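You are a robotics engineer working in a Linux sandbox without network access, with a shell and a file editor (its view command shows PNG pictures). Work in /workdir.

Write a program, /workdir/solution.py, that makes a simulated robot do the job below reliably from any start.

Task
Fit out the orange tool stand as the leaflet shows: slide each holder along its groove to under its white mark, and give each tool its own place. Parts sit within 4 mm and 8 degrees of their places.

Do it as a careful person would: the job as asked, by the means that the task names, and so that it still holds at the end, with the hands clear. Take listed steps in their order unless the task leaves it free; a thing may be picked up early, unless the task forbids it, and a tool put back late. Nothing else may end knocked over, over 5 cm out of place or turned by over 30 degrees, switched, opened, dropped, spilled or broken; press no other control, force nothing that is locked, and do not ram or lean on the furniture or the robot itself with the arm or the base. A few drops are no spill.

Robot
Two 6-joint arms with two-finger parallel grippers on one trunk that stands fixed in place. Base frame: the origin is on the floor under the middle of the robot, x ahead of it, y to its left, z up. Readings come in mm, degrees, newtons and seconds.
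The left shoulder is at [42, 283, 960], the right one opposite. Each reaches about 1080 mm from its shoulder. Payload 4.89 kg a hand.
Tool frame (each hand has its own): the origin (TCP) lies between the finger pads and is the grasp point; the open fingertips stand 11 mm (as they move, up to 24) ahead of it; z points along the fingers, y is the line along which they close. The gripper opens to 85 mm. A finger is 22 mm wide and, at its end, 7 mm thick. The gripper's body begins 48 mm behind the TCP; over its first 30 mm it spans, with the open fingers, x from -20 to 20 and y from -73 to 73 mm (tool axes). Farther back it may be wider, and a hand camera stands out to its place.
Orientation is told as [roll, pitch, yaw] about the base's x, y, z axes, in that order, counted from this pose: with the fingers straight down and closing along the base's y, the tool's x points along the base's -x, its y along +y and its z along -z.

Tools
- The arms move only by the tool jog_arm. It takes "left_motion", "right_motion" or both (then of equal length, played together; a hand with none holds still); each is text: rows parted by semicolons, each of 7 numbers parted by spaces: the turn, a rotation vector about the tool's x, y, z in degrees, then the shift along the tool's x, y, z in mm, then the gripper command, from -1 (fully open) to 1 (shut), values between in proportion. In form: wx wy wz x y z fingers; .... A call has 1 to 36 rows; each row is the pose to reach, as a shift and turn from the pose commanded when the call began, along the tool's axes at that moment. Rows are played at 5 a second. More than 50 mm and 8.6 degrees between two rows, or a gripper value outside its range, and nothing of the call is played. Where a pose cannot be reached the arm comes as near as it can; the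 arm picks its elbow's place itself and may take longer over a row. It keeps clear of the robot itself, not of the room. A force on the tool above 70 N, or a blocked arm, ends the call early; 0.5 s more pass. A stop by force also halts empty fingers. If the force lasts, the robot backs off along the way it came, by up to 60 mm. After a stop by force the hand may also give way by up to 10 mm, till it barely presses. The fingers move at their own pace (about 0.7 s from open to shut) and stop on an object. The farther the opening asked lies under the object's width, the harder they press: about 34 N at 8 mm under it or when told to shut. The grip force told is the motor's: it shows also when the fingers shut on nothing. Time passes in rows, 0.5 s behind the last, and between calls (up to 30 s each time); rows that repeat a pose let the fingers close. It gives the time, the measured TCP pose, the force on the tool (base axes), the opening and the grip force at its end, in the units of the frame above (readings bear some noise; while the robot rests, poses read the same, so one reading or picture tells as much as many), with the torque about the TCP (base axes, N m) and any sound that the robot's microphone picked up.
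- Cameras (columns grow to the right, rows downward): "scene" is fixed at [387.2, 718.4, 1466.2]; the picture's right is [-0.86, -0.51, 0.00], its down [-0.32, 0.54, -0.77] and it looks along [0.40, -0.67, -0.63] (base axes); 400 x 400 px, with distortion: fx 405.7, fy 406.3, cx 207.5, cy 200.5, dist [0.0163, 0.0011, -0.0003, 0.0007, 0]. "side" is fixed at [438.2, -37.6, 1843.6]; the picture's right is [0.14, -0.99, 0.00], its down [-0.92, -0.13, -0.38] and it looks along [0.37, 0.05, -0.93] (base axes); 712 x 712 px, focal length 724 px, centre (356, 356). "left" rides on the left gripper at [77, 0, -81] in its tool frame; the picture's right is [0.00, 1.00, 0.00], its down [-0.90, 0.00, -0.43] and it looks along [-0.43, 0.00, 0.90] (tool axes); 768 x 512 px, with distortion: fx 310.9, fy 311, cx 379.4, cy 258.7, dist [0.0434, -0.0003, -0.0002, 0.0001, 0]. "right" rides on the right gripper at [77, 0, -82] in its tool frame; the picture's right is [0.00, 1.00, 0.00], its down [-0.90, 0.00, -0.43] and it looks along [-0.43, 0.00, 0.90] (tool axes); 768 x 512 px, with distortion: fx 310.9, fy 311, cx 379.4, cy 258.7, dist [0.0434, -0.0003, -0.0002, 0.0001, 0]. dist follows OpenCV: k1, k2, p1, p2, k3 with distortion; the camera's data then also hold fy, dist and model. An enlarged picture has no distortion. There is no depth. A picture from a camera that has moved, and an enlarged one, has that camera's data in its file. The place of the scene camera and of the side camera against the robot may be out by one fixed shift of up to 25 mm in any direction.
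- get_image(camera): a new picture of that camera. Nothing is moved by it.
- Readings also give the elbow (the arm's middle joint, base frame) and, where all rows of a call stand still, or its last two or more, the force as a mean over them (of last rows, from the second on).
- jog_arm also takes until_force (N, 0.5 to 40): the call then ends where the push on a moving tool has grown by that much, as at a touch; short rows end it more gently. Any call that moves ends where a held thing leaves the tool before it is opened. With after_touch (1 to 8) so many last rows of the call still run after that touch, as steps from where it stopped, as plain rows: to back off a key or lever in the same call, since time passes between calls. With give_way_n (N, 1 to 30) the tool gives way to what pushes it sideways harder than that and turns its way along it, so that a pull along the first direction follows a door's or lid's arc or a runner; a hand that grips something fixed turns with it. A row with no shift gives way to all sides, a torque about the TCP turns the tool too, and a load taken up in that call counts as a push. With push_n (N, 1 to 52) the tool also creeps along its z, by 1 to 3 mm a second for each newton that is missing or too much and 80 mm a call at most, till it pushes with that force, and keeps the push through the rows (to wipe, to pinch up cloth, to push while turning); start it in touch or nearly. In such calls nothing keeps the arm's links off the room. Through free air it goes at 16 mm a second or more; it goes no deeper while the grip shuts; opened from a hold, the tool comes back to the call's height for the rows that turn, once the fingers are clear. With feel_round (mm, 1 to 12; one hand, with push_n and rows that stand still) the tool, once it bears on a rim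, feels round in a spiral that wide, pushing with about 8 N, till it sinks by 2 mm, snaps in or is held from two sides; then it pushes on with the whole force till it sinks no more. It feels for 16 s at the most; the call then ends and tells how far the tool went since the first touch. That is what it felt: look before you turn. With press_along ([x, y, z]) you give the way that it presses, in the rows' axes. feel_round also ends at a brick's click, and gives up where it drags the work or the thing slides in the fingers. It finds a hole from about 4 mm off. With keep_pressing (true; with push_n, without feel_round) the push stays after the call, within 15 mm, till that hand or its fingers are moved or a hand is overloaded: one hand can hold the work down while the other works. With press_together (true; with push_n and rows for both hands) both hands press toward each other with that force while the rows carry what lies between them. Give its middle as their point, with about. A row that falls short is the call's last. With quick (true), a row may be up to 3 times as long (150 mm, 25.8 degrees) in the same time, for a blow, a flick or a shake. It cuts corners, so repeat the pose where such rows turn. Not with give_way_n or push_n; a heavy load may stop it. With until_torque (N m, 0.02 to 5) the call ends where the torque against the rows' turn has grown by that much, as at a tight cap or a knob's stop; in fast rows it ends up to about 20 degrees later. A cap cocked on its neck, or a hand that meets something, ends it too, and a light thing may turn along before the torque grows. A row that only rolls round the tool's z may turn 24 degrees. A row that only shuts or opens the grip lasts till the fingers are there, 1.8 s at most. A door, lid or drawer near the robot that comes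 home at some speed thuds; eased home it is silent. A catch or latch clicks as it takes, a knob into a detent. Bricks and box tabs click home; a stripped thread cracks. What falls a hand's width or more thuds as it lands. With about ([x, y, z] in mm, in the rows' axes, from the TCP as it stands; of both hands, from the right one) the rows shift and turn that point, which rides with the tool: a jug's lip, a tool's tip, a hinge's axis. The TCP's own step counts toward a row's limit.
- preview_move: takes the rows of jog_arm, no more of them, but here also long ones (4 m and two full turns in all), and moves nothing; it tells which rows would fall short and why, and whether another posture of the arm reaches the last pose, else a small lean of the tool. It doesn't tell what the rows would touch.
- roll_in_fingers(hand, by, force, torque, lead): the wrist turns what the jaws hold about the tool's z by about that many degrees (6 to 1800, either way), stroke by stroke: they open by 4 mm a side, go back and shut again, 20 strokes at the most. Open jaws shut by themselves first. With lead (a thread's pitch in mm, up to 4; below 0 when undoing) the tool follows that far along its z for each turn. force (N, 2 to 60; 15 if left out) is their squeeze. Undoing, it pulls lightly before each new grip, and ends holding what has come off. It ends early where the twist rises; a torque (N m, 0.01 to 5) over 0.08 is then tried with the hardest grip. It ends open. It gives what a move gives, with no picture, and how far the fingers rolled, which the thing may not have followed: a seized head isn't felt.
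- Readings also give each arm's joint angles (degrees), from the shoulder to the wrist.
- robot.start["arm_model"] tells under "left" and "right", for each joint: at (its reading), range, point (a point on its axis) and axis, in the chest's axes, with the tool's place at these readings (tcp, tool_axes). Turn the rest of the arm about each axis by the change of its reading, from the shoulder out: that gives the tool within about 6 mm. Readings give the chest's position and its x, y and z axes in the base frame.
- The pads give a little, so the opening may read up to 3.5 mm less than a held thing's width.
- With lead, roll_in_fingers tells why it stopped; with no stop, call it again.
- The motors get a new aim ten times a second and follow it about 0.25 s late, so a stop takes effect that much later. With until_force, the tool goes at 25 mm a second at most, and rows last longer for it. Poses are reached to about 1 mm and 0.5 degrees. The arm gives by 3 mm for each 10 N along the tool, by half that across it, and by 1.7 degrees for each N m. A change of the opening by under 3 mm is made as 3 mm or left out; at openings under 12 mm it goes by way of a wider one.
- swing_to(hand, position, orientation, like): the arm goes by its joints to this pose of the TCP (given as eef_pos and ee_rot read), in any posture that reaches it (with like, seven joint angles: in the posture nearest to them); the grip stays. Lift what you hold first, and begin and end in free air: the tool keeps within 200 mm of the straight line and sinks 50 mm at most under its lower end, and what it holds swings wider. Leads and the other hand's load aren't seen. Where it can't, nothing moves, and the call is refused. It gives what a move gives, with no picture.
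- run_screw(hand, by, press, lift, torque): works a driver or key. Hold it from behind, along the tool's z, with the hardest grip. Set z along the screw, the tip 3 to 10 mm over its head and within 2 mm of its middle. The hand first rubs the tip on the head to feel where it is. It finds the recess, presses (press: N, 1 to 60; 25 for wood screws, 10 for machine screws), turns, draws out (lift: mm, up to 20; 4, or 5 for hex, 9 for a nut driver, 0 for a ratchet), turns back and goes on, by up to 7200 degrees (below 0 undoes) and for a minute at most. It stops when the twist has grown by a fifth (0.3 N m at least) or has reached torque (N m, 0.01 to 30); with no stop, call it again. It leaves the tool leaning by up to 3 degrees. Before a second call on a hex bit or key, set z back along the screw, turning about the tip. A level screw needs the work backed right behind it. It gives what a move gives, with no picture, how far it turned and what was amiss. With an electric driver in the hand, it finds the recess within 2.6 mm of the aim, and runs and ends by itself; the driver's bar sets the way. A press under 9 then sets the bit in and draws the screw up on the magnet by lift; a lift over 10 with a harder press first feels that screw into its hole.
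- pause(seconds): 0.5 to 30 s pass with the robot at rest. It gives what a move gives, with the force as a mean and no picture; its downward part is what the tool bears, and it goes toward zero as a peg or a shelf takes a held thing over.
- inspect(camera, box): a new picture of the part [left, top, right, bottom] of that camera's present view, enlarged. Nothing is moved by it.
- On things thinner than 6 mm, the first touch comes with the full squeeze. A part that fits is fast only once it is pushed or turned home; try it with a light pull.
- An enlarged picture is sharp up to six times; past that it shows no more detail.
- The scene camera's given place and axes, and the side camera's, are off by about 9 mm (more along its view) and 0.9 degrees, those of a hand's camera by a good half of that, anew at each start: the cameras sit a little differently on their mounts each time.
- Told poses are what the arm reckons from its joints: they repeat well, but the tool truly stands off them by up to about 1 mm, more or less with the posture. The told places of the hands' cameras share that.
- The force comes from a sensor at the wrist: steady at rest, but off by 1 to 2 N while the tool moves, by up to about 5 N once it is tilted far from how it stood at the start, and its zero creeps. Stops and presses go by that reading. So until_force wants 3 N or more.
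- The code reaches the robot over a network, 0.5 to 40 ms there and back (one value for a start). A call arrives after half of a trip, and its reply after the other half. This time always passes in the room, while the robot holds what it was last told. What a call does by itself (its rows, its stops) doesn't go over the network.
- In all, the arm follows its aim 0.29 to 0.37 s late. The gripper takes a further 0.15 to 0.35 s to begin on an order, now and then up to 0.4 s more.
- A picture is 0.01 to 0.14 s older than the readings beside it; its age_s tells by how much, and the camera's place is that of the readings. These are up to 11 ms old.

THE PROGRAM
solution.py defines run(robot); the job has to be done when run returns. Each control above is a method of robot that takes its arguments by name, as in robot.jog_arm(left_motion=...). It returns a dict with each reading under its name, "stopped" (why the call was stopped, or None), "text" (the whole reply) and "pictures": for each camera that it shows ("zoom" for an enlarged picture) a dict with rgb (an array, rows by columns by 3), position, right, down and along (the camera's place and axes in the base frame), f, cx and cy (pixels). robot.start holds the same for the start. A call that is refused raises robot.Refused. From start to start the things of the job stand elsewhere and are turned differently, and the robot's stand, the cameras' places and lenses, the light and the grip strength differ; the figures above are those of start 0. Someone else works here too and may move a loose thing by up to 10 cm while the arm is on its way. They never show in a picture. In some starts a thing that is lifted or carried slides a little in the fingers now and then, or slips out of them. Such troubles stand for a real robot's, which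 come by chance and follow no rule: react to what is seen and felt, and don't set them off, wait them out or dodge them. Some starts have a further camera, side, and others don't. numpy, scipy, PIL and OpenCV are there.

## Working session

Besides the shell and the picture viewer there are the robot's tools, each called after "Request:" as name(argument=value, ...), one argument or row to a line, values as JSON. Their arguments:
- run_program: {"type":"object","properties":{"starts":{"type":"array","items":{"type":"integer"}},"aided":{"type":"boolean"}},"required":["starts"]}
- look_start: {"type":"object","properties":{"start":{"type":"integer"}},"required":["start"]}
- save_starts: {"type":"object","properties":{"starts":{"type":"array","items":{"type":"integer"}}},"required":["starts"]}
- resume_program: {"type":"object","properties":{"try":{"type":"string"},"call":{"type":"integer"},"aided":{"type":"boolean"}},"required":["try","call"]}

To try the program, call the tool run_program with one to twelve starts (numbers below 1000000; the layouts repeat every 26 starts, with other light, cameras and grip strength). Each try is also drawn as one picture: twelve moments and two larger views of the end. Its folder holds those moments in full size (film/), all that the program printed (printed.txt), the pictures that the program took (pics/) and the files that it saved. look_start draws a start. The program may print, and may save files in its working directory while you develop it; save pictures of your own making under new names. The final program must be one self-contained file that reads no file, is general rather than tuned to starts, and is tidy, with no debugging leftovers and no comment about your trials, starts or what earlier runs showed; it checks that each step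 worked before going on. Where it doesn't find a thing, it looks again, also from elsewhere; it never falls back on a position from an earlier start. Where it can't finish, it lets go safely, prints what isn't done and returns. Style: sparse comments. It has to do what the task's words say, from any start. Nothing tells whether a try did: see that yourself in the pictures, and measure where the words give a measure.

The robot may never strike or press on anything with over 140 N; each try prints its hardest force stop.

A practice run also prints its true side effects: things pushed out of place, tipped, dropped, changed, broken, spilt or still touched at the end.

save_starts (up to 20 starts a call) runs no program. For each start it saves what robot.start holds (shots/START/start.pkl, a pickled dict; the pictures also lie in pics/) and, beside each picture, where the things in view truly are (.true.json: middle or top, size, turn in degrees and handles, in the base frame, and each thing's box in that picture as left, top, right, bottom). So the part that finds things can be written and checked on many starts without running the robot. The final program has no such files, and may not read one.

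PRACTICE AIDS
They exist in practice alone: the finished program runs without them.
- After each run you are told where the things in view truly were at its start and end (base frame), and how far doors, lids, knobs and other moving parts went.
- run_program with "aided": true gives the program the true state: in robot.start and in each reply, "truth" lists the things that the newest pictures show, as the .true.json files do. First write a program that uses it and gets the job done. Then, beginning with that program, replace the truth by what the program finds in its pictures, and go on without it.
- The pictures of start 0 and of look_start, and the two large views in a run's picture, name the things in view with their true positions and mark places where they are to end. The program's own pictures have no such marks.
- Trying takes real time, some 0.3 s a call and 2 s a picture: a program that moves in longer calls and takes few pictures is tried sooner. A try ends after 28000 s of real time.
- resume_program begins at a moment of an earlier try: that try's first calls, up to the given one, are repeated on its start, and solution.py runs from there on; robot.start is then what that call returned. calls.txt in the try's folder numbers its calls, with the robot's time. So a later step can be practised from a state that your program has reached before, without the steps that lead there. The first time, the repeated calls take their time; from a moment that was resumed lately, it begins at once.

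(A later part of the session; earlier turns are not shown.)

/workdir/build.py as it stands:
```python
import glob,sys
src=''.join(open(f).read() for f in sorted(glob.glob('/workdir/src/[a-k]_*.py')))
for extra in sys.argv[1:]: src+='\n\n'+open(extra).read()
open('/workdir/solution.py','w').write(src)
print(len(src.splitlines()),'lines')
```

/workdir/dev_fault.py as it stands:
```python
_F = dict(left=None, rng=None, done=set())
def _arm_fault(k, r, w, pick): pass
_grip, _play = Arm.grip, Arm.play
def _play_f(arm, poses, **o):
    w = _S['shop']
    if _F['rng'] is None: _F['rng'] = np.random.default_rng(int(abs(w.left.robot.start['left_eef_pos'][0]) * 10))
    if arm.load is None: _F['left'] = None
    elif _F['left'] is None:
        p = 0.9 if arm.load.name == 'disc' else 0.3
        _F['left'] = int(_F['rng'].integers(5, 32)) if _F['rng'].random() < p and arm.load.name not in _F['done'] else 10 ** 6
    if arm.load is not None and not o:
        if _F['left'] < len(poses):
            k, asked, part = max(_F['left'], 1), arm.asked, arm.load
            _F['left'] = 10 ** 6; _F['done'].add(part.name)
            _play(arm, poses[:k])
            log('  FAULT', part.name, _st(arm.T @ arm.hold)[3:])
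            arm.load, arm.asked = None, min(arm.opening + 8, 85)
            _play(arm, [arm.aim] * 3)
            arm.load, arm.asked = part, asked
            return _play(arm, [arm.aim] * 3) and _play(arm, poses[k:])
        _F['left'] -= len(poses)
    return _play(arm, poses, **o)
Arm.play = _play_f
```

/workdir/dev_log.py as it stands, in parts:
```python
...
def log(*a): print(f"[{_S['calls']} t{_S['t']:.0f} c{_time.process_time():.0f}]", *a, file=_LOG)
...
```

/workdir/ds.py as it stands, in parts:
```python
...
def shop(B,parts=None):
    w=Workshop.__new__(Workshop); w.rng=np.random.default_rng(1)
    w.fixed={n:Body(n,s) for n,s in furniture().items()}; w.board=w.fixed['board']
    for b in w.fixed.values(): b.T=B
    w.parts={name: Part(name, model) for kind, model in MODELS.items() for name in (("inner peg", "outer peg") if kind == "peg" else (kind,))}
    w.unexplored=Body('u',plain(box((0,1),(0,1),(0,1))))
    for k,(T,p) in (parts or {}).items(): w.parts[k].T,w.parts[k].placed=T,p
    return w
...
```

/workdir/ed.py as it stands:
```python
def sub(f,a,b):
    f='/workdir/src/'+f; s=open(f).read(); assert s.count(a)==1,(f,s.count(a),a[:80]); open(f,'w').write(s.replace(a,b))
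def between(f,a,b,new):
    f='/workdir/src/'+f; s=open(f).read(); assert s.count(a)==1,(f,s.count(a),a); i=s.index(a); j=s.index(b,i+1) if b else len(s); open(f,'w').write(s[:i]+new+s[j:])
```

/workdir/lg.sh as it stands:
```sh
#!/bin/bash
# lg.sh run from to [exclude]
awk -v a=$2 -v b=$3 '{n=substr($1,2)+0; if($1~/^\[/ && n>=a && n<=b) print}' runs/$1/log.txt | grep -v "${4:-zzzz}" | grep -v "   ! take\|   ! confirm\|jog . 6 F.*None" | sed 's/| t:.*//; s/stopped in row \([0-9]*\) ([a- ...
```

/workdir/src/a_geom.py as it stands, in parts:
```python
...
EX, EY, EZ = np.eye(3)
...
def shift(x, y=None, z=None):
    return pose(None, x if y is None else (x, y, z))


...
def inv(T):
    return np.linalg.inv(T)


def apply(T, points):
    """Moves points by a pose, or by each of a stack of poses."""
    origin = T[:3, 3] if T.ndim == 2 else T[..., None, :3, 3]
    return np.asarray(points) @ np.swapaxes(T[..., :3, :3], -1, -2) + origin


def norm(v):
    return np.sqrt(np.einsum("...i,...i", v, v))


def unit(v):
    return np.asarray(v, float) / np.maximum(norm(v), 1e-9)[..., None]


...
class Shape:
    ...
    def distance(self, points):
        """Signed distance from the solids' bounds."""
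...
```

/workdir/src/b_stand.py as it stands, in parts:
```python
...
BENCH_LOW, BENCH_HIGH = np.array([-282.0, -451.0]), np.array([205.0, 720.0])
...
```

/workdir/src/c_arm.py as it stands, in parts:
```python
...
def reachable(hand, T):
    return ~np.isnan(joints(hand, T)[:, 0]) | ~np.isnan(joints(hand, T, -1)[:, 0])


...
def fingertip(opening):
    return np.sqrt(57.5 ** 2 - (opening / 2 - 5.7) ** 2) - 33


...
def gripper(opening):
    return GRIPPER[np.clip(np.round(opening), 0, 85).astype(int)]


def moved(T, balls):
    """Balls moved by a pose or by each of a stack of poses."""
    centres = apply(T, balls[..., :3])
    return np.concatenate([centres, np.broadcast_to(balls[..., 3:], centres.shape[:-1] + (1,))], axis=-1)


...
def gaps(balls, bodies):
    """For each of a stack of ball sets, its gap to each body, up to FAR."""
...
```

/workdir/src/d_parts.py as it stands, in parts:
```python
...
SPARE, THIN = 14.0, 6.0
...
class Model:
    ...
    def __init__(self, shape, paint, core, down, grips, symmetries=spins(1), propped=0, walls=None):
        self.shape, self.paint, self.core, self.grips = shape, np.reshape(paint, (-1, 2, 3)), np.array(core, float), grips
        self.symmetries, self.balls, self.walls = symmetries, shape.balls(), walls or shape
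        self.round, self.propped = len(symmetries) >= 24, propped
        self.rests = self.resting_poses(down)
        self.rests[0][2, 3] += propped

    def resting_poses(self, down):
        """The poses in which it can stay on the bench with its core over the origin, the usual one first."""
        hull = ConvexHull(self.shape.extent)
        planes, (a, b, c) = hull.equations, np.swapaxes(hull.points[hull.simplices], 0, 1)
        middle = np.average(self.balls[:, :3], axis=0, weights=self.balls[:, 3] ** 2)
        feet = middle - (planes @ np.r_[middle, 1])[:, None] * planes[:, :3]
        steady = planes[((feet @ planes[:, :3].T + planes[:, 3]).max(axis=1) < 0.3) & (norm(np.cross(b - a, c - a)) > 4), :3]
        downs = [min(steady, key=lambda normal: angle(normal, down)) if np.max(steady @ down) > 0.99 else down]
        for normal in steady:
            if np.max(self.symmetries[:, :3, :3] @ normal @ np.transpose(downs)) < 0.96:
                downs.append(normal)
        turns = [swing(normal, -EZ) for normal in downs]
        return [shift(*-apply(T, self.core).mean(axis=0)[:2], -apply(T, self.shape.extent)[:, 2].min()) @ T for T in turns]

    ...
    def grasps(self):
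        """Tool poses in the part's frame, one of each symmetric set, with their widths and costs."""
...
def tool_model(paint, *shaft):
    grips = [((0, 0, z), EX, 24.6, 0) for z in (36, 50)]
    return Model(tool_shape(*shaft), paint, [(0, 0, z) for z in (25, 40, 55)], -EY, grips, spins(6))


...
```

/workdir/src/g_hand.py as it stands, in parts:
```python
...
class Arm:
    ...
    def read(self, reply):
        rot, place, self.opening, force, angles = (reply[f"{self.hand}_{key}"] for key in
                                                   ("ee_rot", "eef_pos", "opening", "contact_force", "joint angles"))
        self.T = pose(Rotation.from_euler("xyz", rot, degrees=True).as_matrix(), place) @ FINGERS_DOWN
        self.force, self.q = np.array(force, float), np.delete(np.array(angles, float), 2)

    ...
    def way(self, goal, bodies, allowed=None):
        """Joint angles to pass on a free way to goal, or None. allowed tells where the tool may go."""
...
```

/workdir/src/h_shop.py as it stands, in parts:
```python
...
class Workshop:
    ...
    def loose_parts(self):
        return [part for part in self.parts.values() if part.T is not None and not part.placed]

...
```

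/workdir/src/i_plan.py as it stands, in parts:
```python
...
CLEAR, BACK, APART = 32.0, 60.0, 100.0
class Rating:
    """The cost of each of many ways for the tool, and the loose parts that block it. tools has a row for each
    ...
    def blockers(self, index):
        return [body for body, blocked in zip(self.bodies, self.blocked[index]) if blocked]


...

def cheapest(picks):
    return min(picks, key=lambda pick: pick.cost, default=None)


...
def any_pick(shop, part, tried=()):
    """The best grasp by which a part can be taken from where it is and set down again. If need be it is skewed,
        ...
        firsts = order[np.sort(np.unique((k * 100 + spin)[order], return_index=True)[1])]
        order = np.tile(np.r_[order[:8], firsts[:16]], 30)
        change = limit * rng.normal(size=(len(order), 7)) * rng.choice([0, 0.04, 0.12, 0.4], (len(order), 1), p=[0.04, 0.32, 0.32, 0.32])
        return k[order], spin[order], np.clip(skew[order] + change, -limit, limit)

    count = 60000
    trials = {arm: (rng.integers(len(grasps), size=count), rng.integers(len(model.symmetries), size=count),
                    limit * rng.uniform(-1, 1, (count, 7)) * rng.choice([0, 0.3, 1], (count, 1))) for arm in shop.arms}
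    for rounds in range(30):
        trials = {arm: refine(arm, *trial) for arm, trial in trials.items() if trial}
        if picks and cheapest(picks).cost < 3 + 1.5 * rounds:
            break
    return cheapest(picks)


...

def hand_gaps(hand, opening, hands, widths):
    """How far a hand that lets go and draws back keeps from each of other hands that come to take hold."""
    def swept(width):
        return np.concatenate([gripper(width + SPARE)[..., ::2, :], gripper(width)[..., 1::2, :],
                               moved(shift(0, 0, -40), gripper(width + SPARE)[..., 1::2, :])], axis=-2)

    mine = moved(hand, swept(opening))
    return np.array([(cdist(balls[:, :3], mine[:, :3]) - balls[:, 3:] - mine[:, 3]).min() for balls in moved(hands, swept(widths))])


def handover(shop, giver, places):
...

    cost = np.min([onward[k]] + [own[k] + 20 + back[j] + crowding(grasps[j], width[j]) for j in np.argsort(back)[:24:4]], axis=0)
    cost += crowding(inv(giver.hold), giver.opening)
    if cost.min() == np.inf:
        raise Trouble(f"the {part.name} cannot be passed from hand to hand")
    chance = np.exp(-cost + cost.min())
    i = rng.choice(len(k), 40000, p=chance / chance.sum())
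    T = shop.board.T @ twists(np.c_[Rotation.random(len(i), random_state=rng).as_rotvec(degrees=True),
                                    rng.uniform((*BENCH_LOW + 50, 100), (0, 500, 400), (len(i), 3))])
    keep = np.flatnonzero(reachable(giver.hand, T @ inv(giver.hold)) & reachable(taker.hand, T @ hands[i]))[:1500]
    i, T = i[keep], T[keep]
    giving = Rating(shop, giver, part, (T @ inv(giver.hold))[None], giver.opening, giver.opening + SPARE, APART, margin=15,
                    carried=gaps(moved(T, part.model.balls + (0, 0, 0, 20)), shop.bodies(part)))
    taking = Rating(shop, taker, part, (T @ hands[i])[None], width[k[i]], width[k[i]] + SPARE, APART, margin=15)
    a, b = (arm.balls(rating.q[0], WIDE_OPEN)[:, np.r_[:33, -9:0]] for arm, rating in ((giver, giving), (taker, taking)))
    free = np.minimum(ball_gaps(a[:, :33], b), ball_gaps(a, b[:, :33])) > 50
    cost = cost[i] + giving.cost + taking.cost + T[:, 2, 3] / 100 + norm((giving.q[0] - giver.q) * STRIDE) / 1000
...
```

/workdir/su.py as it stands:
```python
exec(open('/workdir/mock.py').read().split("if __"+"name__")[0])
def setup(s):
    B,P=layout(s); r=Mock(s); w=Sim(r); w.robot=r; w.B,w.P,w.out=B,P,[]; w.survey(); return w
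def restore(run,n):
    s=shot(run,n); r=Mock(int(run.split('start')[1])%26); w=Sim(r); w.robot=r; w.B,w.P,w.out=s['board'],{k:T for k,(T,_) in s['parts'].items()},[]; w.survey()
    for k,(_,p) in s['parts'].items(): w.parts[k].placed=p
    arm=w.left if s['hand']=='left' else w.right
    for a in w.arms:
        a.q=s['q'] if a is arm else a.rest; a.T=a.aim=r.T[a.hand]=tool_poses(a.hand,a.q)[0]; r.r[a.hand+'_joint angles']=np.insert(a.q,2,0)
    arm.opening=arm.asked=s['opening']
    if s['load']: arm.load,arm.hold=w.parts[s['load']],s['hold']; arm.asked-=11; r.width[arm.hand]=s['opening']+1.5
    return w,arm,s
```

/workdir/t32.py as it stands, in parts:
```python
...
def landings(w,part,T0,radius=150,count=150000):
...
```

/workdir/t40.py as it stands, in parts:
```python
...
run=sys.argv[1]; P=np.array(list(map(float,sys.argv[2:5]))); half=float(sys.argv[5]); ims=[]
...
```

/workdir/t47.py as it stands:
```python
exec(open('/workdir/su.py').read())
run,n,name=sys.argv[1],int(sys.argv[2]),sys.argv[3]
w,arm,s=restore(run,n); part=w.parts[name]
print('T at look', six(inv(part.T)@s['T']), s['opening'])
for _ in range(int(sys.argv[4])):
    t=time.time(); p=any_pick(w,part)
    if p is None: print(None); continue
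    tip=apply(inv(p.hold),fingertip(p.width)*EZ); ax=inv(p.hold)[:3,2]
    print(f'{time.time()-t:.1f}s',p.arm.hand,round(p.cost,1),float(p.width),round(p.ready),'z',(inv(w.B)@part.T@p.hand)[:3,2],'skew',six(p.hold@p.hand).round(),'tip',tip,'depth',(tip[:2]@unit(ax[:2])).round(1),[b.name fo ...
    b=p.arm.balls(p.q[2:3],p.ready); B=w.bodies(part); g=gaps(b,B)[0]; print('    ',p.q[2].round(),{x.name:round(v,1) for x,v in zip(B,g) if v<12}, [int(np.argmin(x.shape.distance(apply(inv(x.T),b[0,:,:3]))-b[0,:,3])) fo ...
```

View /tmp/m.png

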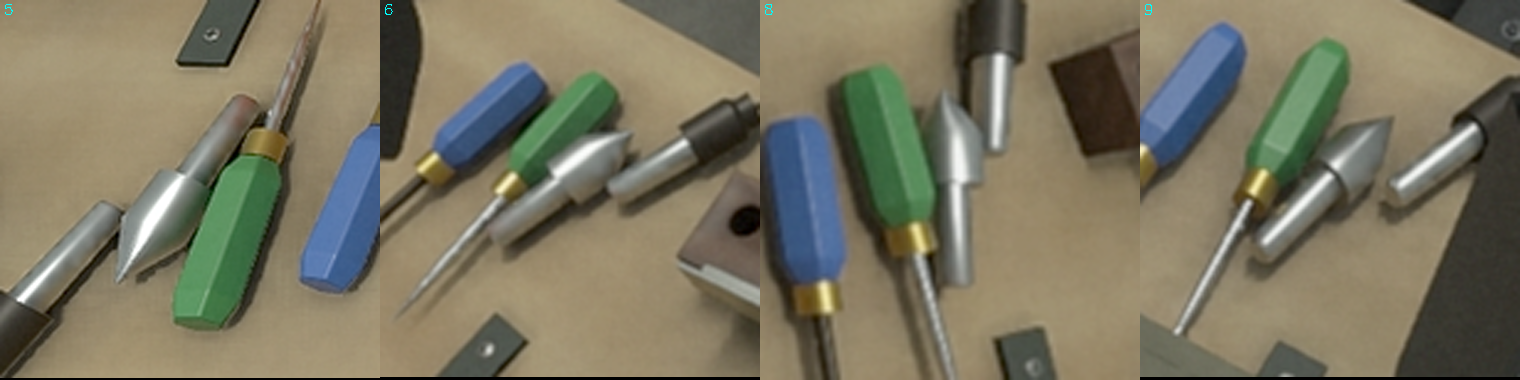

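```bash
cd /workdir; cat > /tmp/e.py <<'EOF'
from ed import *
sub('d_parts.py','''    grips = [((0, 0, z), EX, 24.6, 0) for z in (36, 50)]''','''    grips = [((0, 0, z), EX, 24.6, cost) for z, cost in ((36, 0), (50, 0), (22, 3), (66, 3))]''')
EOF
PYTHONPATH=. python3 /tmp/e.py; python3 t47.py 034_start23 39 "green tool" 2 | cut -c1-200;  python3 t47.py 034_start23 39 "silver centre" 1 | cut -c1-200
```

```text
T at look [101.21  89.05  30.04  78.3  132.91 -93.95] 85.0
10.0s left 10.3 24.6 39 z [ 0.89  0.11 -0.44] skew [-5. -0.  1. -0.  0. -0.] tip [-0.    4.83 65.53] depth -4.8 []
     [ 16.  60. 113. 236. 111.   8.] {'bench': np.float64(6.5), 'blue tool': np.float64(7.6), 'silver centre': np.float64(4.6)} [99, 97, 34] 198 tcp [-248.3   141.72   27.28]
9.4s right 10.4 24.6 39 z [ 0.77  0.14 -0.62] skew [-7. -0. -3. -0.  0. -0.] tip [-0.    2.19 66.85] depth -2.2 []
     [ 42.  65.  74. 186. 114.  24.] {'bench': np.float64(5.7), 'blue tool': np.float64(7.2), 'silver centre': np.float64(3.2)} [99, 101, 96] 198 tcp [-246.79  141.38   29.11]
T at look [140.52  40.59  -2.89 147.39  28.04 -97.56] 85.0
7.3s left 10.5 24.0 38 z [ 0.77 -0.26 -0.58] skew [ 0. -0.  2.  0. -0.  0.] tip [ 3.05  3.05 54.21] depth -4.3 ['green tool']
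     [ -1.  53. 117. 223.  74.  -5.] {'bench': np.float64(6.2), 'green tool': np.float64(-7.5)} [100, 99] 198 tcp [-215.87  178.11   30.67]
```

```bash
cd /workdir; cp -r src src_bak_036; python3 build.py dev_log.py dev_fault.py
```

```text
2395 lines
```

Request:
run_program(
  starts=[2,4,10,14],
)

```text
start 2: the program ran to its end; ended at 2530 s after 814 calls; force stops 0; side effects: none; picture: runs/037_start2/film.png
truly, at the start (base frame, mm): beech tool rack middle [757.0, 454.0, 766.0], turned -82.0 degrees; walnut centre rack middle [661.0, 457.0, 766.0], turned -79.0 degrees; slatwall peg middle [804.0, -25.0, 763.0], turned -77.0 degrees; slatwall peg middle [739.0, 63.0, 763.0], turned -71.0 degrees; black slatwall pocket middle [903.0, -182.0, 766.0], turned 162.0 degrees; red bradawl middle [703.0, 129.0, 751.0], turned -90.0 degrees; green scriber middle [722.0, 276.0, 751.0], turned -78.0 degrees; blue file middle [727.0, 193.0, 751.0], turned -97.0 degrees; silver cone centre middle [645.0, 341.0, 780.0], turned -92.0 degrees; black cup centre middle [836.0, 37.0, 779.0], turned 176.0 degrees; gold ring centre middle [912.0, 366.0, 777.0], turned 4.0 degrees; small sanding disc middle [783.0, -265.0, 795.0], turned -90.0 degrees; yellow tape roll middle [687.0, -226.0, 752.0], turned -31.0 degrees; small cork block middle [720.0, -105.0, 754.0], turned 14.0 degrees; walnut segment middle [660.0, 614.0, 751.0], turned -87.0 degrees
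truly, at the end (base frame, mm): beech tool rack middle [859.0, 260.0, 933.0], turned -90.0 degrees; walnut centre rack middle [859.0, 135.0, 855.0], turned -90.0 degrees; slatwall peg middle [850.0, -79.0, 933.0], turned -90.0 degrees; slatwall peg middle [850.0, 24.0, 933.0], turned -90.0 degrees; black slatwall pocket middle [1051.0, -1058.0, 31.0], turned -133.0 degrees; red bradawl middle [849.0, 299.0, 936.0], turned -61.0 degrees; green scriber middle [849.0, 260.0, 929.0], turned 89.0 degrees; blue file middle [849.0, 222.0, 924.0], turned -149.0 degrees; silver cone centre middle [850.0, 172.0, 857.0], turned -173.0 degrees; black cup centre middle [849.0, 134.0, 857.0], turned -94.0 degrees; gold ring centre middle [850.0, 97.0, 855.0], turned -58.0 degrees; small sanding disc middle [866.0, 25.0, 916.0], turned 92.0 degrees; yellow tape roll middle [859.0, -79.0, 903.0], turned 90.0 degrees; small cork block middle [720.0, -105.0, 754.0], turned 14.0 degrees
Not done: the pocket, because the pocket is not to be found.
Not done: the cork block, because the pocket is not up.

start 4: the program ran to its end; ended at 1288 s after 595 calls; force stops 0; side effects: none; picture: runs/037_start4/film.png
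truly, at the start (base frame, mm): beech tool rack middle [794.0, 439.0, 766.0], turned -78.0 degrees; walnut centre rack middle [710.0, 454.0, 766.0], turned -88.0 degrees; slatwall peg middle [839.0, 59.0, 763.0], turned -92.0 degrees; slatwall peg middle [714.0, 36.0, 763.0], turned -92.0 degrees; black slatwall pocket middle [1030.0, -186.0, 766.0], turned 85.0 degrees; red bradawl middle [758.0, 143.0, 751.0], turned -91.0 degrees; green scriber middle [817.0, 255.0, 751.0], turned -79.0 degrees; blue file middle [774.0, 194.0, 751.0], turned -90.0 degrees; silver cone centre middle [745.0, 321.0, 780.0], turned 21.0 degrees; black cup centre middle [823.0, 567.0, 779.0], turned -7.0 degrees; gold ring centre middle [1049.0, 399.0, 777.0], turned 167.0 degrees; small sanding disc middle [833.0, -265.0, 795.0], turned -90.0 degrees; yellow tape roll middle [723.0, -235.0, 752.0], turned -112.0 degrees; small cork block middle [863.0, -168.0, 754.0], turned -1.0 degrees
truly, at the end (base frame, mm): beech tool rack middle [909.0, 259.0, 933.0], turned -90.0 degrees; walnut centre rack middle [909.0, 135.0, 855.0], turned -90.0 degrees; slatwall peg middle [900.0, 25.0, 933.0], turned -90.0 degrees; slatwall peg middle [900.0, -78.0, 933.0], turned -90.0 degrees; black slatwall pocket middle [909.0, -25.0, 777.0], turned -90.0 degrees; red bradawl middle [901.0, 297.0, 936.0], turned 89.0 degrees; green scriber middle [899.0, 260.0, 929.0], turned 90.0 degrees; blue file middle [901.0, 221.0, 924.0], turned 150.0 degrees; silver cone centre middle [899.0, 173.0, 857.0], turned -33.0 degrees; black cup centre middle [900.0, 135.0, 857.0], turned -55.0 degrees; gold ring centre middle [901.0, 97.0, 855.0], turned 162.0 degrees; small sanding disc middle [916.0,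 26.0, 916.0], turned 89.0 degrees; yellow tape roll middle [910.0, -80.0, 902.0], turned 91.0 degrees; small cork block middle [906.0, -25.0, 789.0], turned 90.0 degrees

start 10: the program ran to its end; ended at 2025 s after 650 calls; force stops 0; side effects: none; picture: runs/037_start10/film.png
truly, at the start (base frame, mm): beech tool rack middle [712.0, 280.0, 766.0], turned 170.0 degrees; walnut centre rack middle [1022.0, 205.0, 766.0], turned -173.0 degrees; slatwall peg middle [760.0, -89.0, 763.0], turned -72.0 degrees; slatwall peg middle [666.0, -86.0, 763.0], turned -84.0 degrees; black slatwall pocket middle [686.0, -275.0, 766.0], turned -153.0 degrees; red bradawl middle [719.0, -11.0, 751.0], turned -93.0 degrees; green scriber middle [752.0, 96.0, 751.0], turned -90.0 degrees; blue file middle [724.0, 44.0, 751.0], turned -90.0 degrees; silver cone centre middle [744.0, 382.0, 780.0], turned -34.0 degrees; black cup centre middle [1041.0, 271.0, 779.0], turned 54.0 degrees; gold ring centre middle [779.0, 145.0, 782.0], turned -112.0 degrees; small sanding disc middle [783.0, -415.0, 795.0], turned -90.0 degrees; yellow tape roll middle [663.0, -376.0, 752.0], turned -97.0 degrees; small cork block middle [856.0, -315.0, 754.0], turned 4.0 degrees; walnut segment middle [660.0, 464.0, 751.0], turned -87.0 degrees; walnut segment middle [718.0, 464.0, 751.0], turned -91.0 degrees
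truly, at the end (base frame, mm): beech tool rack middle [883.0, 374.0, 783.0], turned 115.0 degrees; walnut centre rack middle [859.0, -15.0, 855.0], turned -90.0 degrees; slatwall peg middle [850.0, -228.0, 933.0], turned -90.0 degrees; slatwall peg middle [850.0, -125.0, 933.0], turned -90.0 degrees; black slatwall pocket middle [859.0, -174.0, 777.0], turned -90.0 degrees; red bradawl middle [717.0, -17.0, 751.0], turned -98.0 degrees; green scriber middle [752.0, 96.0, 751.0], turned -90.0 degrees; blue file middle [969.0, 403.0, 751.0], turned -53.0 degrees; silver cone centre middle [850.0, 22.0, 857.0], turned -82.0 degrees; black cup centre middle [851.0, -15.0, 857.0], turned 49.0 degrees; gold ring centre middle [851.0, -53.0, 855.0], turned 97.0 degrees; small sanding disc middle [865.0, -126.0, 916.0], turned 96.0 degrees; yellow tape roll middle [861.0, -228.0, 902.0], turned 91.0 degrees; small cork block middle [856.0, -173.0, 789.0], turned 90.0 degrees
Not done: the beech rack, because the beech rack is not to be found.
Not done: the blue tool, because the beech rack is not up.
Not done: the green tool, because the beech rack is not up.
Not done: the red tool, because the beech rack is not up.

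start 14: the program ran to its end; ended at 1121 s after 497 calls; force stops 0; side effects: none; picture: runs/037_start14/film.png
truly, at the start (base frame, mm): beech tool rack middle [771.0, 230.0, 766.0], turned -94.0 degrees; walnut centre rack middle [689.0, 244.0, 766.0], turned -93.0 degrees; slatwall peg middle [737.0, -75.0, 763.0], turned -93.0 degrees; slatwall peg middle [808.0, -186.0, 763.0], turned -70.0 degrees; black slatwall pocket middle [932.0, -370.0, 766.0], turned 8.0 degrees; red bradawl middle [757.0, 18.0, 751.0], turned -86.0 degrees; green scriber middle [741.0, 127.0, 751.0], turned -86.0 degrees; blue file middle [800.0, 75.0, 751.0], turned -90.0 degrees; silver cone centre middle [914.0, 92.0, 780.0], turned -18.0 degrees; black cup centre middle [808.0, 339.0, 779.0], turned -130.0 degrees; gold ring centre middle [809.0, 393.0, 777.0], turned -147.0 degrees; small sanding disc middle [833.0, -415.0, 795.0], turned -90.0 degrees; yellow tape roll middle [719.0, -346.0, 752.0], turned 140.0 degrees; small cork block middle [852.0, -292.0, 754.0], turned -4.0 degrees
truly, at the end (base frame, mm): beech tool rack middle [909.0, 110.0, 933.0], turned -90.0 degrees; walnut centre rack middle [909.0, -15.0, 855.0], turned -90.0 degrees; slatwall peg middle [900.0, -229.0, 933.0], turned -90.0 degrees; slatwall peg middle [900.0, -125.0, 933.0], turned -90.0 degrees; black slatwall pocket middle [909.0, -174.0, 777.0], turned -90.0 degrees; red bradawl middle [898.0, 148.0, 936.0], turned 89.0 degrees; green scriber middle [908.0, 172.0, 756.0], turned 2.0 degrees; blue file middle [900.0, 71.0, 924.0], turned 90.0 degrees; silver cone centre middle [901.0, 23.0, 857.0], turned -17.0 degrees; black cup centre middle [847.0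, 266.0, 751.0], turned -2.0 degrees; gold ring centre middle [900.0, -53.0, 855.0], turned 133.0 degrees; small sanding disc middle [915.0, -125.0, 916.0], turned 105.0 degrees; yellow tape roll middle [910.0, -230.0, 903.0], turned -92.0 degrees; small cork block middle [907.0, -174.0, 789.0], turned -89.0 degrees
Not done: the black centre, because there is no way to take the black centre to its place.
Not done: the green tool, because the green tool is out of reach.
```

```bash
cd /workdir; cat > ov.sh <<'EOF'
#!/bin/bash
for r in "$@"; do echo "== $r"; grep "  ! do\|handover \|seek\|found\|TEXT\|  put\|REFUSED\|FAULT" runs/$r/log.txt | grep -v "! seek\|! handover" | sed 's/ t[0-9]* c[0-9]*\]//; s/\[ */[/g; s/  */ /g; s/\(\.[0-9]\)[0-9]/\1/g; s/\(handover [a-z]*\).*/\1/; s/\(put .*\]\) \[.*/\1/; s/! do the /!/; s/\(found [a-z ]*\)\[[^]]*\] \[[^ ]* [^ ]* [^ ]* /\1[/; s/\.[0-9]*//g; s/^\[//' | grep -v "left the fingers\|seek" | cut -c1-90 | tr '\n' ';'; echo; done
EOF
chmod +x ov.sh; ./ov.sh 037_start2 037_start4 037_start10 037_start14
```

```text
== 037_start2
46 FAULT black centre [-229 -67 49];56 found black centre [-246 -75 11];75 put outer peg [662 -30 762];86 handover right;100 handover left;102 FAULT pocket [-199 -348 166];177 !pocket is not to be found;235 !pocket is not to be found;280 FAULT gold centre [-44 24 150];292 found gold centre [-69 178 6];309 put gold centre [648 438 749];331 !red tool has moved;418 FAULT blue tool [-56 60 245];430 found blue tool [-167 100 11 ];432 !inner peg has moved;451 put red tool [949 -271 750];507 handover right;621 FAULT disc [-96 -366 105 ];637 found disc [-95 -368 55];728 !pocket is not to be found;792 !pocket is not to be found;
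== 037_start4
44 FAULT cork block [-134 -230 82];54 found cork block [-136 -230 13];66 FAULT pocket [35 -278 102];76 found pocket [10 -256 30];83 !fingers missed the pocket;92 found pocket [10 -256 30];101 !fingers missed the pocket;110 found pocket [10 -255 30];118 !fingers missed the pocket;126 found pocket [10 -256 30];136 !pocket cannot be passed from hand to hand;143 put pocket [702 -54 774];146 !pocket is gone;154 found pocket [-205 -165 31];170 put pocket [714 -57 765];225 FAULT walnut rack [-200 353 49];235 found walnut rack [-190 358 -0];237 !walnut rack has moved;507 FAULT disc [-126 -228 151];519 found disc [-66 -242 8 ];529 handover right;
== 037_start10
54 put cork block [657 180 753];111 FAULT walnut rack [23 280 145];123 found walnut rack [94 259 0];140 put walnut rack [684 -168 765];184 FAULT gold centre [-51 65 139];196 found gold centre [-86 69 6];212 put blue tool [963 398 750];291 FAULT beech rack [-3 269 169];299 !beech rack is not on the stand;339 !beech rack is not to be found;377 !beech rack is not to be found;434 FAULT tape [-210 -322 63];446 found tape [-210 -321 11];540 !beech rack is not to be found;586 found beech rack [12 433 66];589 !beech rack is gone;641 !beech rack is not to be found;
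== 037_start14
57 put cork block [710 -230 753 ];166 FAULT black centre [-63 258 96];178 found black centre [-76 272 11];178 !black centre is out of reach;180 !black centre is out of reach;265 FAULT green tool [-92 206 181];277 found green tool [-20 222 15];277 !green tool is out of reach;279 !green tool is out of reach;386 FAULT disc [-98 -351 105];394 ! do there is no free way for the arm;401 !disc is not on the stand;410 found disc [-102 -43 6];417 !fingers missed the disc;427 found disc [-102 -44 5];438 handover left;477 ! do there is no way to take the black centre to its place;478 ! do there is no way to take the black centre to its place;483 !green tool is out of reach;484 !green tool is out of reach;
```

```bash
cd /workdir; cat > lk.sh <<'EOF'
#!/bin/bash
# lk.sh run from to: look numbers between calls
awk -v a=$2 -v b=$3 '/ look /{n=substr($1,2)+0; if(n>=a && n<=b) printf "%s ",$5}' runs/$1/log.txt
EOF
chmod +x lk.sh; python3 - <<'EOF'
import subprocess,cv2,numpy as np,os
def t40(run,P,half,ns,bare=False):
    subprocess.run(['python3','t40.py',run,*map(str,P),str(half),*map(str,ns)],env={**os.environ,**({'BARE':'1'} if bare else {})}); return cv2.imread('/tmp/m.png')
lk=lambda r,a,b: subprocess.check_output(['./lk.sh',r,str(a),str(b)]).split()
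L=lambda *a: [int(x) for x in lk(*a)]
rows=[t40('037_start14',(852,222,750),110,L('037_start14',170,178)[-2:]), t40('037_start14',(908,172,750),110,L('037_start14',270,277)[-2:]), t40('037_start10',(883,374,780),110,L('037_start10',578,586)[-2:],True), t40('037_start4',(938,-156,770),90,L('037_start4',70,76)[-2:])]
rows=[r[:380,:760] for r in rows]
cv2.imwrite('/tmp/m.png',np.vstack([np.hstack(rows[:2]),np.hstack(rows[2:])]))
EOF
```

```text
(no output)
```

View /tmp/m.png

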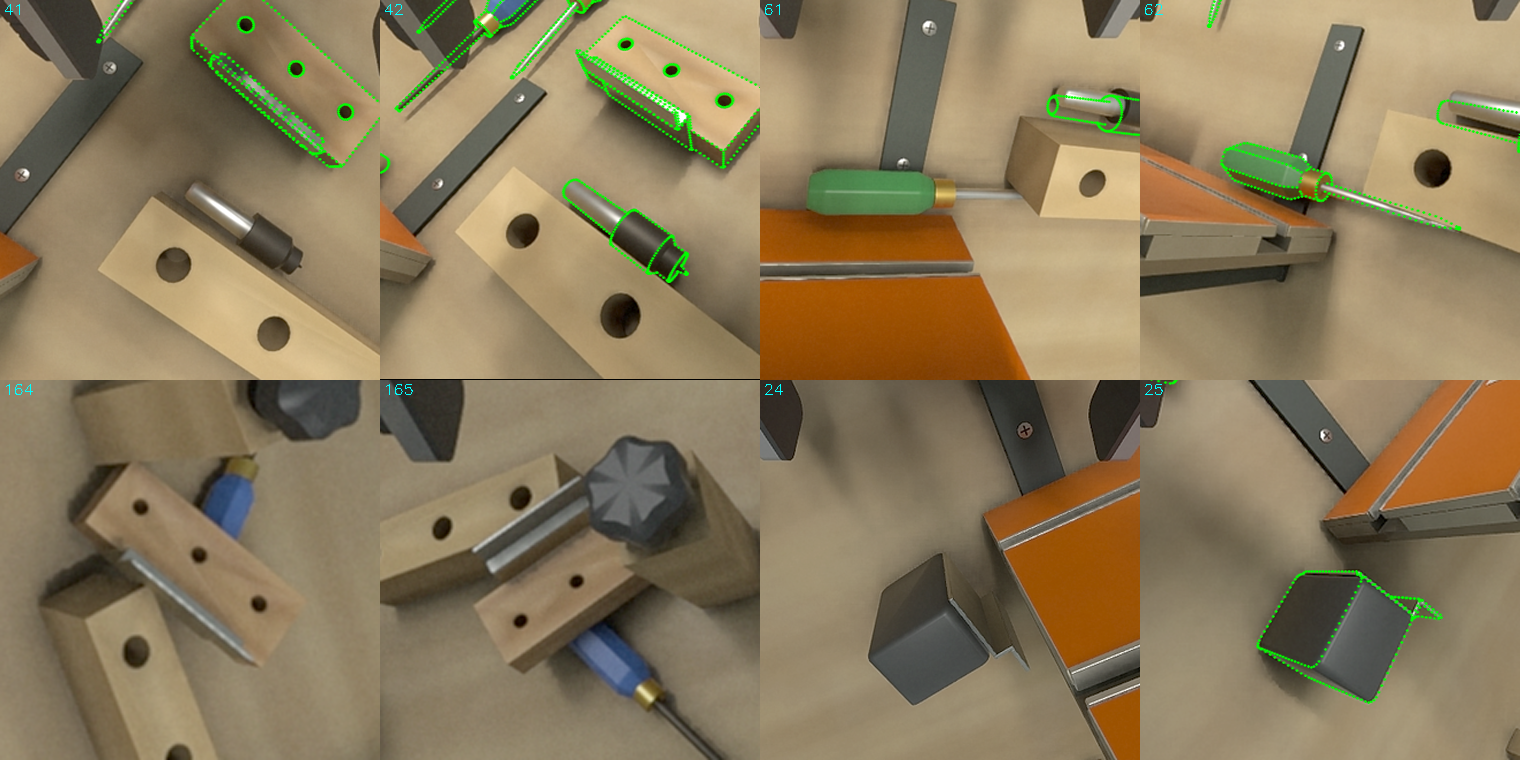

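```bash
cd /workdir; ./lg.sh 037_start4 76 146 "look\|find\|board\|holder" | cut -c1-120 | head -50
```

```text
[76 found pocket [967.29 -170.09 770.75] [63.58 76.43 76.67 10.15 -256.13 30.63]
[76 take pocket right cost 16.7 w 43.6 z [0.1 0.25 -0.96] x [-0.87 -0.45 -0.21]
[78 confirm pocket [0.01 0.44 -0.1 -0.24 -0.36 0.51] 0.77
[82 jog r 6 F [-1.2 -0.7 -0.7] op 60.0 stop 8
[83 ! grasp the fingers missed the pocket
[83 ! do the fingers missed the pocket
[83 DO pocket
[83 seek pocket
[92 found pocket [967.35 -170.3 770.78] [63.58 76.82 76.69 10.16 -256.46 30.76]
[92 take pocket right cost 17.2 w 43.6 z [0.11 0.33 -0.94] x [-0.98 -0.13 -0.16]
[94 confirm pocket [-0.21 0.14 -0.02 0.07 -0.37 0.34] 0.77
[98 jog r 6 F [-1.4 -0.8 0.3] op 59.2 stop 10
[101 ! grasp the fingers missed the pocket
[101 ! do the fingers missed the pocket
[101 DO pocket
[101 seek pocket
[110 found pocket [967.95 -169.73 770.93] [63.37 76.8 76.95 10.71 -255.99 30.83]
[110 take pocket right cost 16.4 w 43.6 z [0.09 0.33 -0.94] x [0.95 0.25 0.18]
[113 confirm pocket [0.53 0.88 0.27 -0.32 -0.18 -0.62] 0.76
[117 jog r 6 F [-0.8 -0.8 -0.2] op 60.0 stop 10
[118 ! grasp the fingers missed the pocket
[118 ! do the fingers missed the pocket
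[118 DO pocket
[118 seek pocket
[126 found pocket [968. -169.99 770.03] [63.48 77.48 77.14 10.65 -256.5 30.16]
[126 take pocket right cost 16.5 w 43.6 z [0.35 0.22 -0.91] x [0.83 0.37 0.41]
[128 confirm pocket [0.68 0.1 -0.63 -0.04 0.29 -0.86] 0.83
[135 grasped right 46.4 [-1.9 0. -1.4]
[135 held 46.4 [-1.9 0. -1.4]
[136 hold [-3.18 -3.2 4.43 2.14 -0.59 2.89] 2 0.41 best 0.74/148
[136 ! handover the pocket cannot be passed from hand to hand
[136 ! do the pocket cannot be passed from hand to hand
[137 hold [-0.06 -1.68 0.98 -0.73 -0.77 0.31] 2 0.75 best 0.75/150
[137 set_down
[139 hold [-0.73 5.77 -0.06 -0.32 -0.03 1.82] 38 0.64 best 0.85/149
[140 jog r 5 F [-2.8 -1.2 -1. ] op 46.4 None 
[141 jog r 3 F [-2.9 -0.7 0.5] op 46.4 stop 17
[141 let_go pocket [-221.06 -182.56 22.34]
[143 put pocket [702.13 -54.34 774.27] [73.09 -95.57 -126.66 -221.23 -182.28 23.23]
[143 DO pocket
[143 take pocket left cost 3.4 w 51.5 z [0.73 -0.26 -0.64] x [-0.19 0.81 -0.55]
[146 ! do the pocket is gone
[146 DO pocket
[146 seek pocket
```

```bash
cd /workdir; cat > /tmp/e.py <<'EOF'
from ed import *
sub('d_parts.py','''    grips = [((0, 0, z), EX, 24.6, cost) for z, cost in ((36, 0), (50, 0), (22, 3), (66, 3))]''',
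'''    grips = [((0, 0, z), EX, 24.6, cost) for z, cost in ((36, 0), (50, 0), (22, 3), (66, 3))] + [((0, 0, 3), EX, 15.5, 6)]
    grips += [((0, 0, z), EX, 2 * shaft[0][0] - 0.5, 10) for z in (-14, -32)]''')
sub('i_plan.py','''rng.uniform((*BENCH_LOW + 50, 100)''','''rng.uniform((*BENCH_LOW + (60, 130), 100)''')
sub('i_plan.py','''    for rounds in range(30):''','''    for rounds in range(22):''')
sub('i_plan.py','''def hand_gaps(''','''def landings(shop, part):
    """Shifts along the bench that are open to a part and after which it could be taken, and their costs."""
    (grasps, width, own), rng, rows, count = part.model.grasps, shop.rng, [np.zeros((0, 4))], 150000
    for arm in shop.arms:
        k, spin = rng.integers(len(grasps), size=count), rng.integers(len(part.model.symmetries), size=count)
        ways, tools = rng.normal(size=(count, 3)) * (65, 65, 0), part.T @ part.model.symmetries[spin] @ grasps[k]
        tools[:, :3, 3] += ways
        keep = np.flatnonzero((tools[:, 2, 2] < -0.2) & (width[k] > THIN) & (norm(ways) > 20))
        keep = keep[reachable(arm.hand, tools[keep])][:6000]
        rating = Rating(shop, arm, part, tools[None, keep], width[k[keep]], width[k[keep]] + SPARE, BACK, margin=1)
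        rows.append(np.c_[ways[keep], rating.cost + own[k[keep]]][rating.cost < np.inf][:1000])
    ways, cost = np.vstack(rows)[:, :3], np.vstack(rows)[:, 3]
    bodies, balls = shop.bodies(part), moved(part.T, part.model.balls[::1 + len(part.model.balls) // 60])
    start = np.minimum(gaps(balls[None], bodies), 0)
    crush = start - np.min([gaps(balls + np.c_[share * ways, 0 * cost][:, None], bodies) for share in np.linspace(0, 1, 6)[1:]], axis=0)
    cost += np.where(crush > 2, [5 if body in shop.loose_parts() else np.inf for body in bodies], 0).sum(axis=1)
    cost += norm(ways) / 25 - 1.5 * np.log(np.sum(cdist(ways, ways) < 15, axis=1))
    return ways[cost < np.inf], cost[cost < np.inf]


class Stroke(NamedTuple):
    """A push along the bench: the tool's poses from above its start to above its end, and the part's shift."""
    cost: float
    arm: Arm
    tools: np.ndarray
    q: np.ndarray
    way: np.ndarray
    blockers: list


def stroke(shop, arm, part, ways, costs, rake=None):
    """The best push of a part to one of its landings, with the shut fingers or the tip of a rake, which is a pick."""
    rng, count, opening = shop.rng, 60000, rake.width if rake else 0
    load = moved(rake.hold, rake.part.model.balls) if rake else np.zeros((0, 4))
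    tip = apply(rake.hold, (rake.part.shape.low[2] + 10) * EZ) if rake else fingertip(0) * EZ
    pusher, chance = np.vstack([load, gripper(opening)]), np.exp((costs.min() - costs) / 3)
    i, T = rng.choice(len(ways), count, p=chance / chance.sum()), np.tile(np.eye(4), (count, 1, 1))
    T[:, :3, :3], along = Rotation.random(count, random_state=rng).as_matrix(), unit(ways[i])
    back = np.linspace(0, part.shape.radius + 10, 20)[:, None, None] * along
    middle = np.r_[apply(part.T, part.model.balance)[:2], shop.board.T[2, 3] + 8]
    clear = np.argmax(part.shape.distance(apply(inv(part.T), middle - back[::-1])) < 12, axis=0)
    T[:, :3, 3] = middle - back[-np.maximum(clear, 1), np.arange(count)] - T[:, :3, :3] @ tip
    keep = np.flatnonzero(reachable(arm.hand, T) & (T[:, :3, :3] @ tip)[:, 2] < 0)[:4000]
    i, T, along = i[keep], T[keep], along[keep]
    balls = moved(T, pusher)
    T[:, 2, 3] += shop.board.T[2, 3] + rng.uniform(3, 9, len(T)) - np.min(balls[..., 2] - balls[..., 3], axis=1, initial=np.inf)
    balls = moved(inv(part.T) @ T, pusher)
    gap = np.min(part.shape.distance(balls[..., :3]) - balls[..., 3], axis=1, initial=np.inf)
    tools = np.array([T] * 5)
    tools[..., :3, 3] += np.array([0, 0, 0.33, 0.67, 1])[:, None, None] * (ways[i] + (gap[:, None] + 5) * along)
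    tools[0, :, 2, 3] += 50
    carried = np.min([gaps(moved(row, load), shop.bodies(part)) for row in tools], axis=0)
    rating = Rating(shop, arm, part, tools, opening, opening, 50 * EZ - 15 * along, carried, margin=1)
    cost = np.where(gap > 3, rating.cost + costs[i] + 3 * np.sum(unit(T[:, :3, :3] @ tip) * along, axis=1) ** 2, np.inf)
    if cost.min(initial=np.inf) < np.inf:
        n = np.argmin(cost)
        return Stroke(cost[n], arm, rating.tools[:, n], rating.q[:, n], ways[i[n]], rating.blockers(n))


def hand_gaps(''')
sub('d_parts.py','''        self.round, self.propped = len(symmetries) >= 24, propped
''','''        self.round, self.propped = len(symmetries) >= 24, propped
        self.balance = np.average(self.balls[:, :3], axis=0, weights=self.balls[:, 3] ** 2)
''')
sub('d_parts.py','''        middle = np.average(self.balls[:, :3], axis=0, weights=self.balls[:, 3] ** 2)
        feet = middle - (planes @ np.r_[middle, 1])[:, None] * planes[:, :3]''','''        feet = self.balance - (planes @ np.r_[self.balance, 1])[:, None] * planes[:, :3]''')
sub('i_plan.py','''def cheapest(picks):
    return min(picks, key=lambda pick: pick.cost, default=None)''','''def cheapest(plans):
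    return min(filter(None, plans), key=lambda plan: plan.cost, default=None)''')
sub('i_plan.py','''(reachable(arm.hand, T) & (T[:, :3, :3] @ tip)[:, 2] < 0)''','''(reachable(arm.hand, T) & (T[:, 2, :3] @ tip < 0))''')
EOF
PYTHONPATH=. python3 /tmp/e.py; cat > t48.py <<'EOF'
exec(open('/workdir/su.py').read())
def show(w,part,tag):
    t=time.time(); ways,costs=landings(w,part); t1=time.time()
    print(tag,part.name,apply(inv(w.B),part.middle).round(),len(ways),f'{t1-t:.1f}s', len(ways) and ((ways[np.argmin(costs)]@w.B[:3,:3]).round(),costs.min().round(1)))
    if not len(ways): return
    for arm in w.arms:
        t=time.time(); s=stroke(w,arm,part,ways,costs)
        print('  ',arm.hand,f'{time.time()-t:.1f}s',s and (s.cost.round(1),(s.way@w.B[:3,:3]).round(),(inv(w.B)@s.tools[1])[:3,2].round(2),[b.name for b in s.blockers]))
    return ways,costs
if __name__=='__main__':
  for run,n,name in ('037_start14',44,'black centre'),('037_start14',64,'green tool'),('034_start23',39,'silver centre'):
    w,arm,s=restore(run,n); part=w.parts[name]
    if part.T is None: print('none'); continue
    show(w,part,run)
    if 'tool' in name: t=time.time(); p=any_pick(w,part); print('  pick',p and (p.cost,p.width,p.blockers),time.time()-t)
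EOF
python3 t48.py
```

```text
037_start14 black centre [-77. 312.  11.] 197 4.3s (array([-42.,  93.,  -0.]), np.float64(5.7))
   left 3.9s (np.float64(8.0), array([-12., -71.,   0.]), array([ 0.95, -0.17, -0.26]), [])
   right 2.7s (np.float64(18.5), array([-52.,  46.,  -0.]), array([ 0.62,  0.78, -0.07]), ['beech rack'])
037_start14 green tool [-21. 223.  16.] 5 5.4s (array([-221.,  -12.,    0.]), np.float64(14.6))
   left 3.7s (np.float64(41.9), array([-103., -171.,    0.]), array([ 1.  , -0.05, -0.02]), ['red tool'])
   right 3.6s None
  pick (np.float64(23.659577732786424), np.float64(4.0), []) 17.745616912841797
034_start23 silver centre [-184.  168.   12.] 1308 2.9s (array([-105.,   15.,    0.]), np.float64(-0.6))
   left 4.9s (np.float64(-0.5), array([-108.,   27.,    0.]), array([-0.28, -0.93, -0.24]), [])
   right 4.4s (np.float64(0.3), array([-103.,   11.,    0.]), array([ 0.37,  0.82, -0.44]), [])
```

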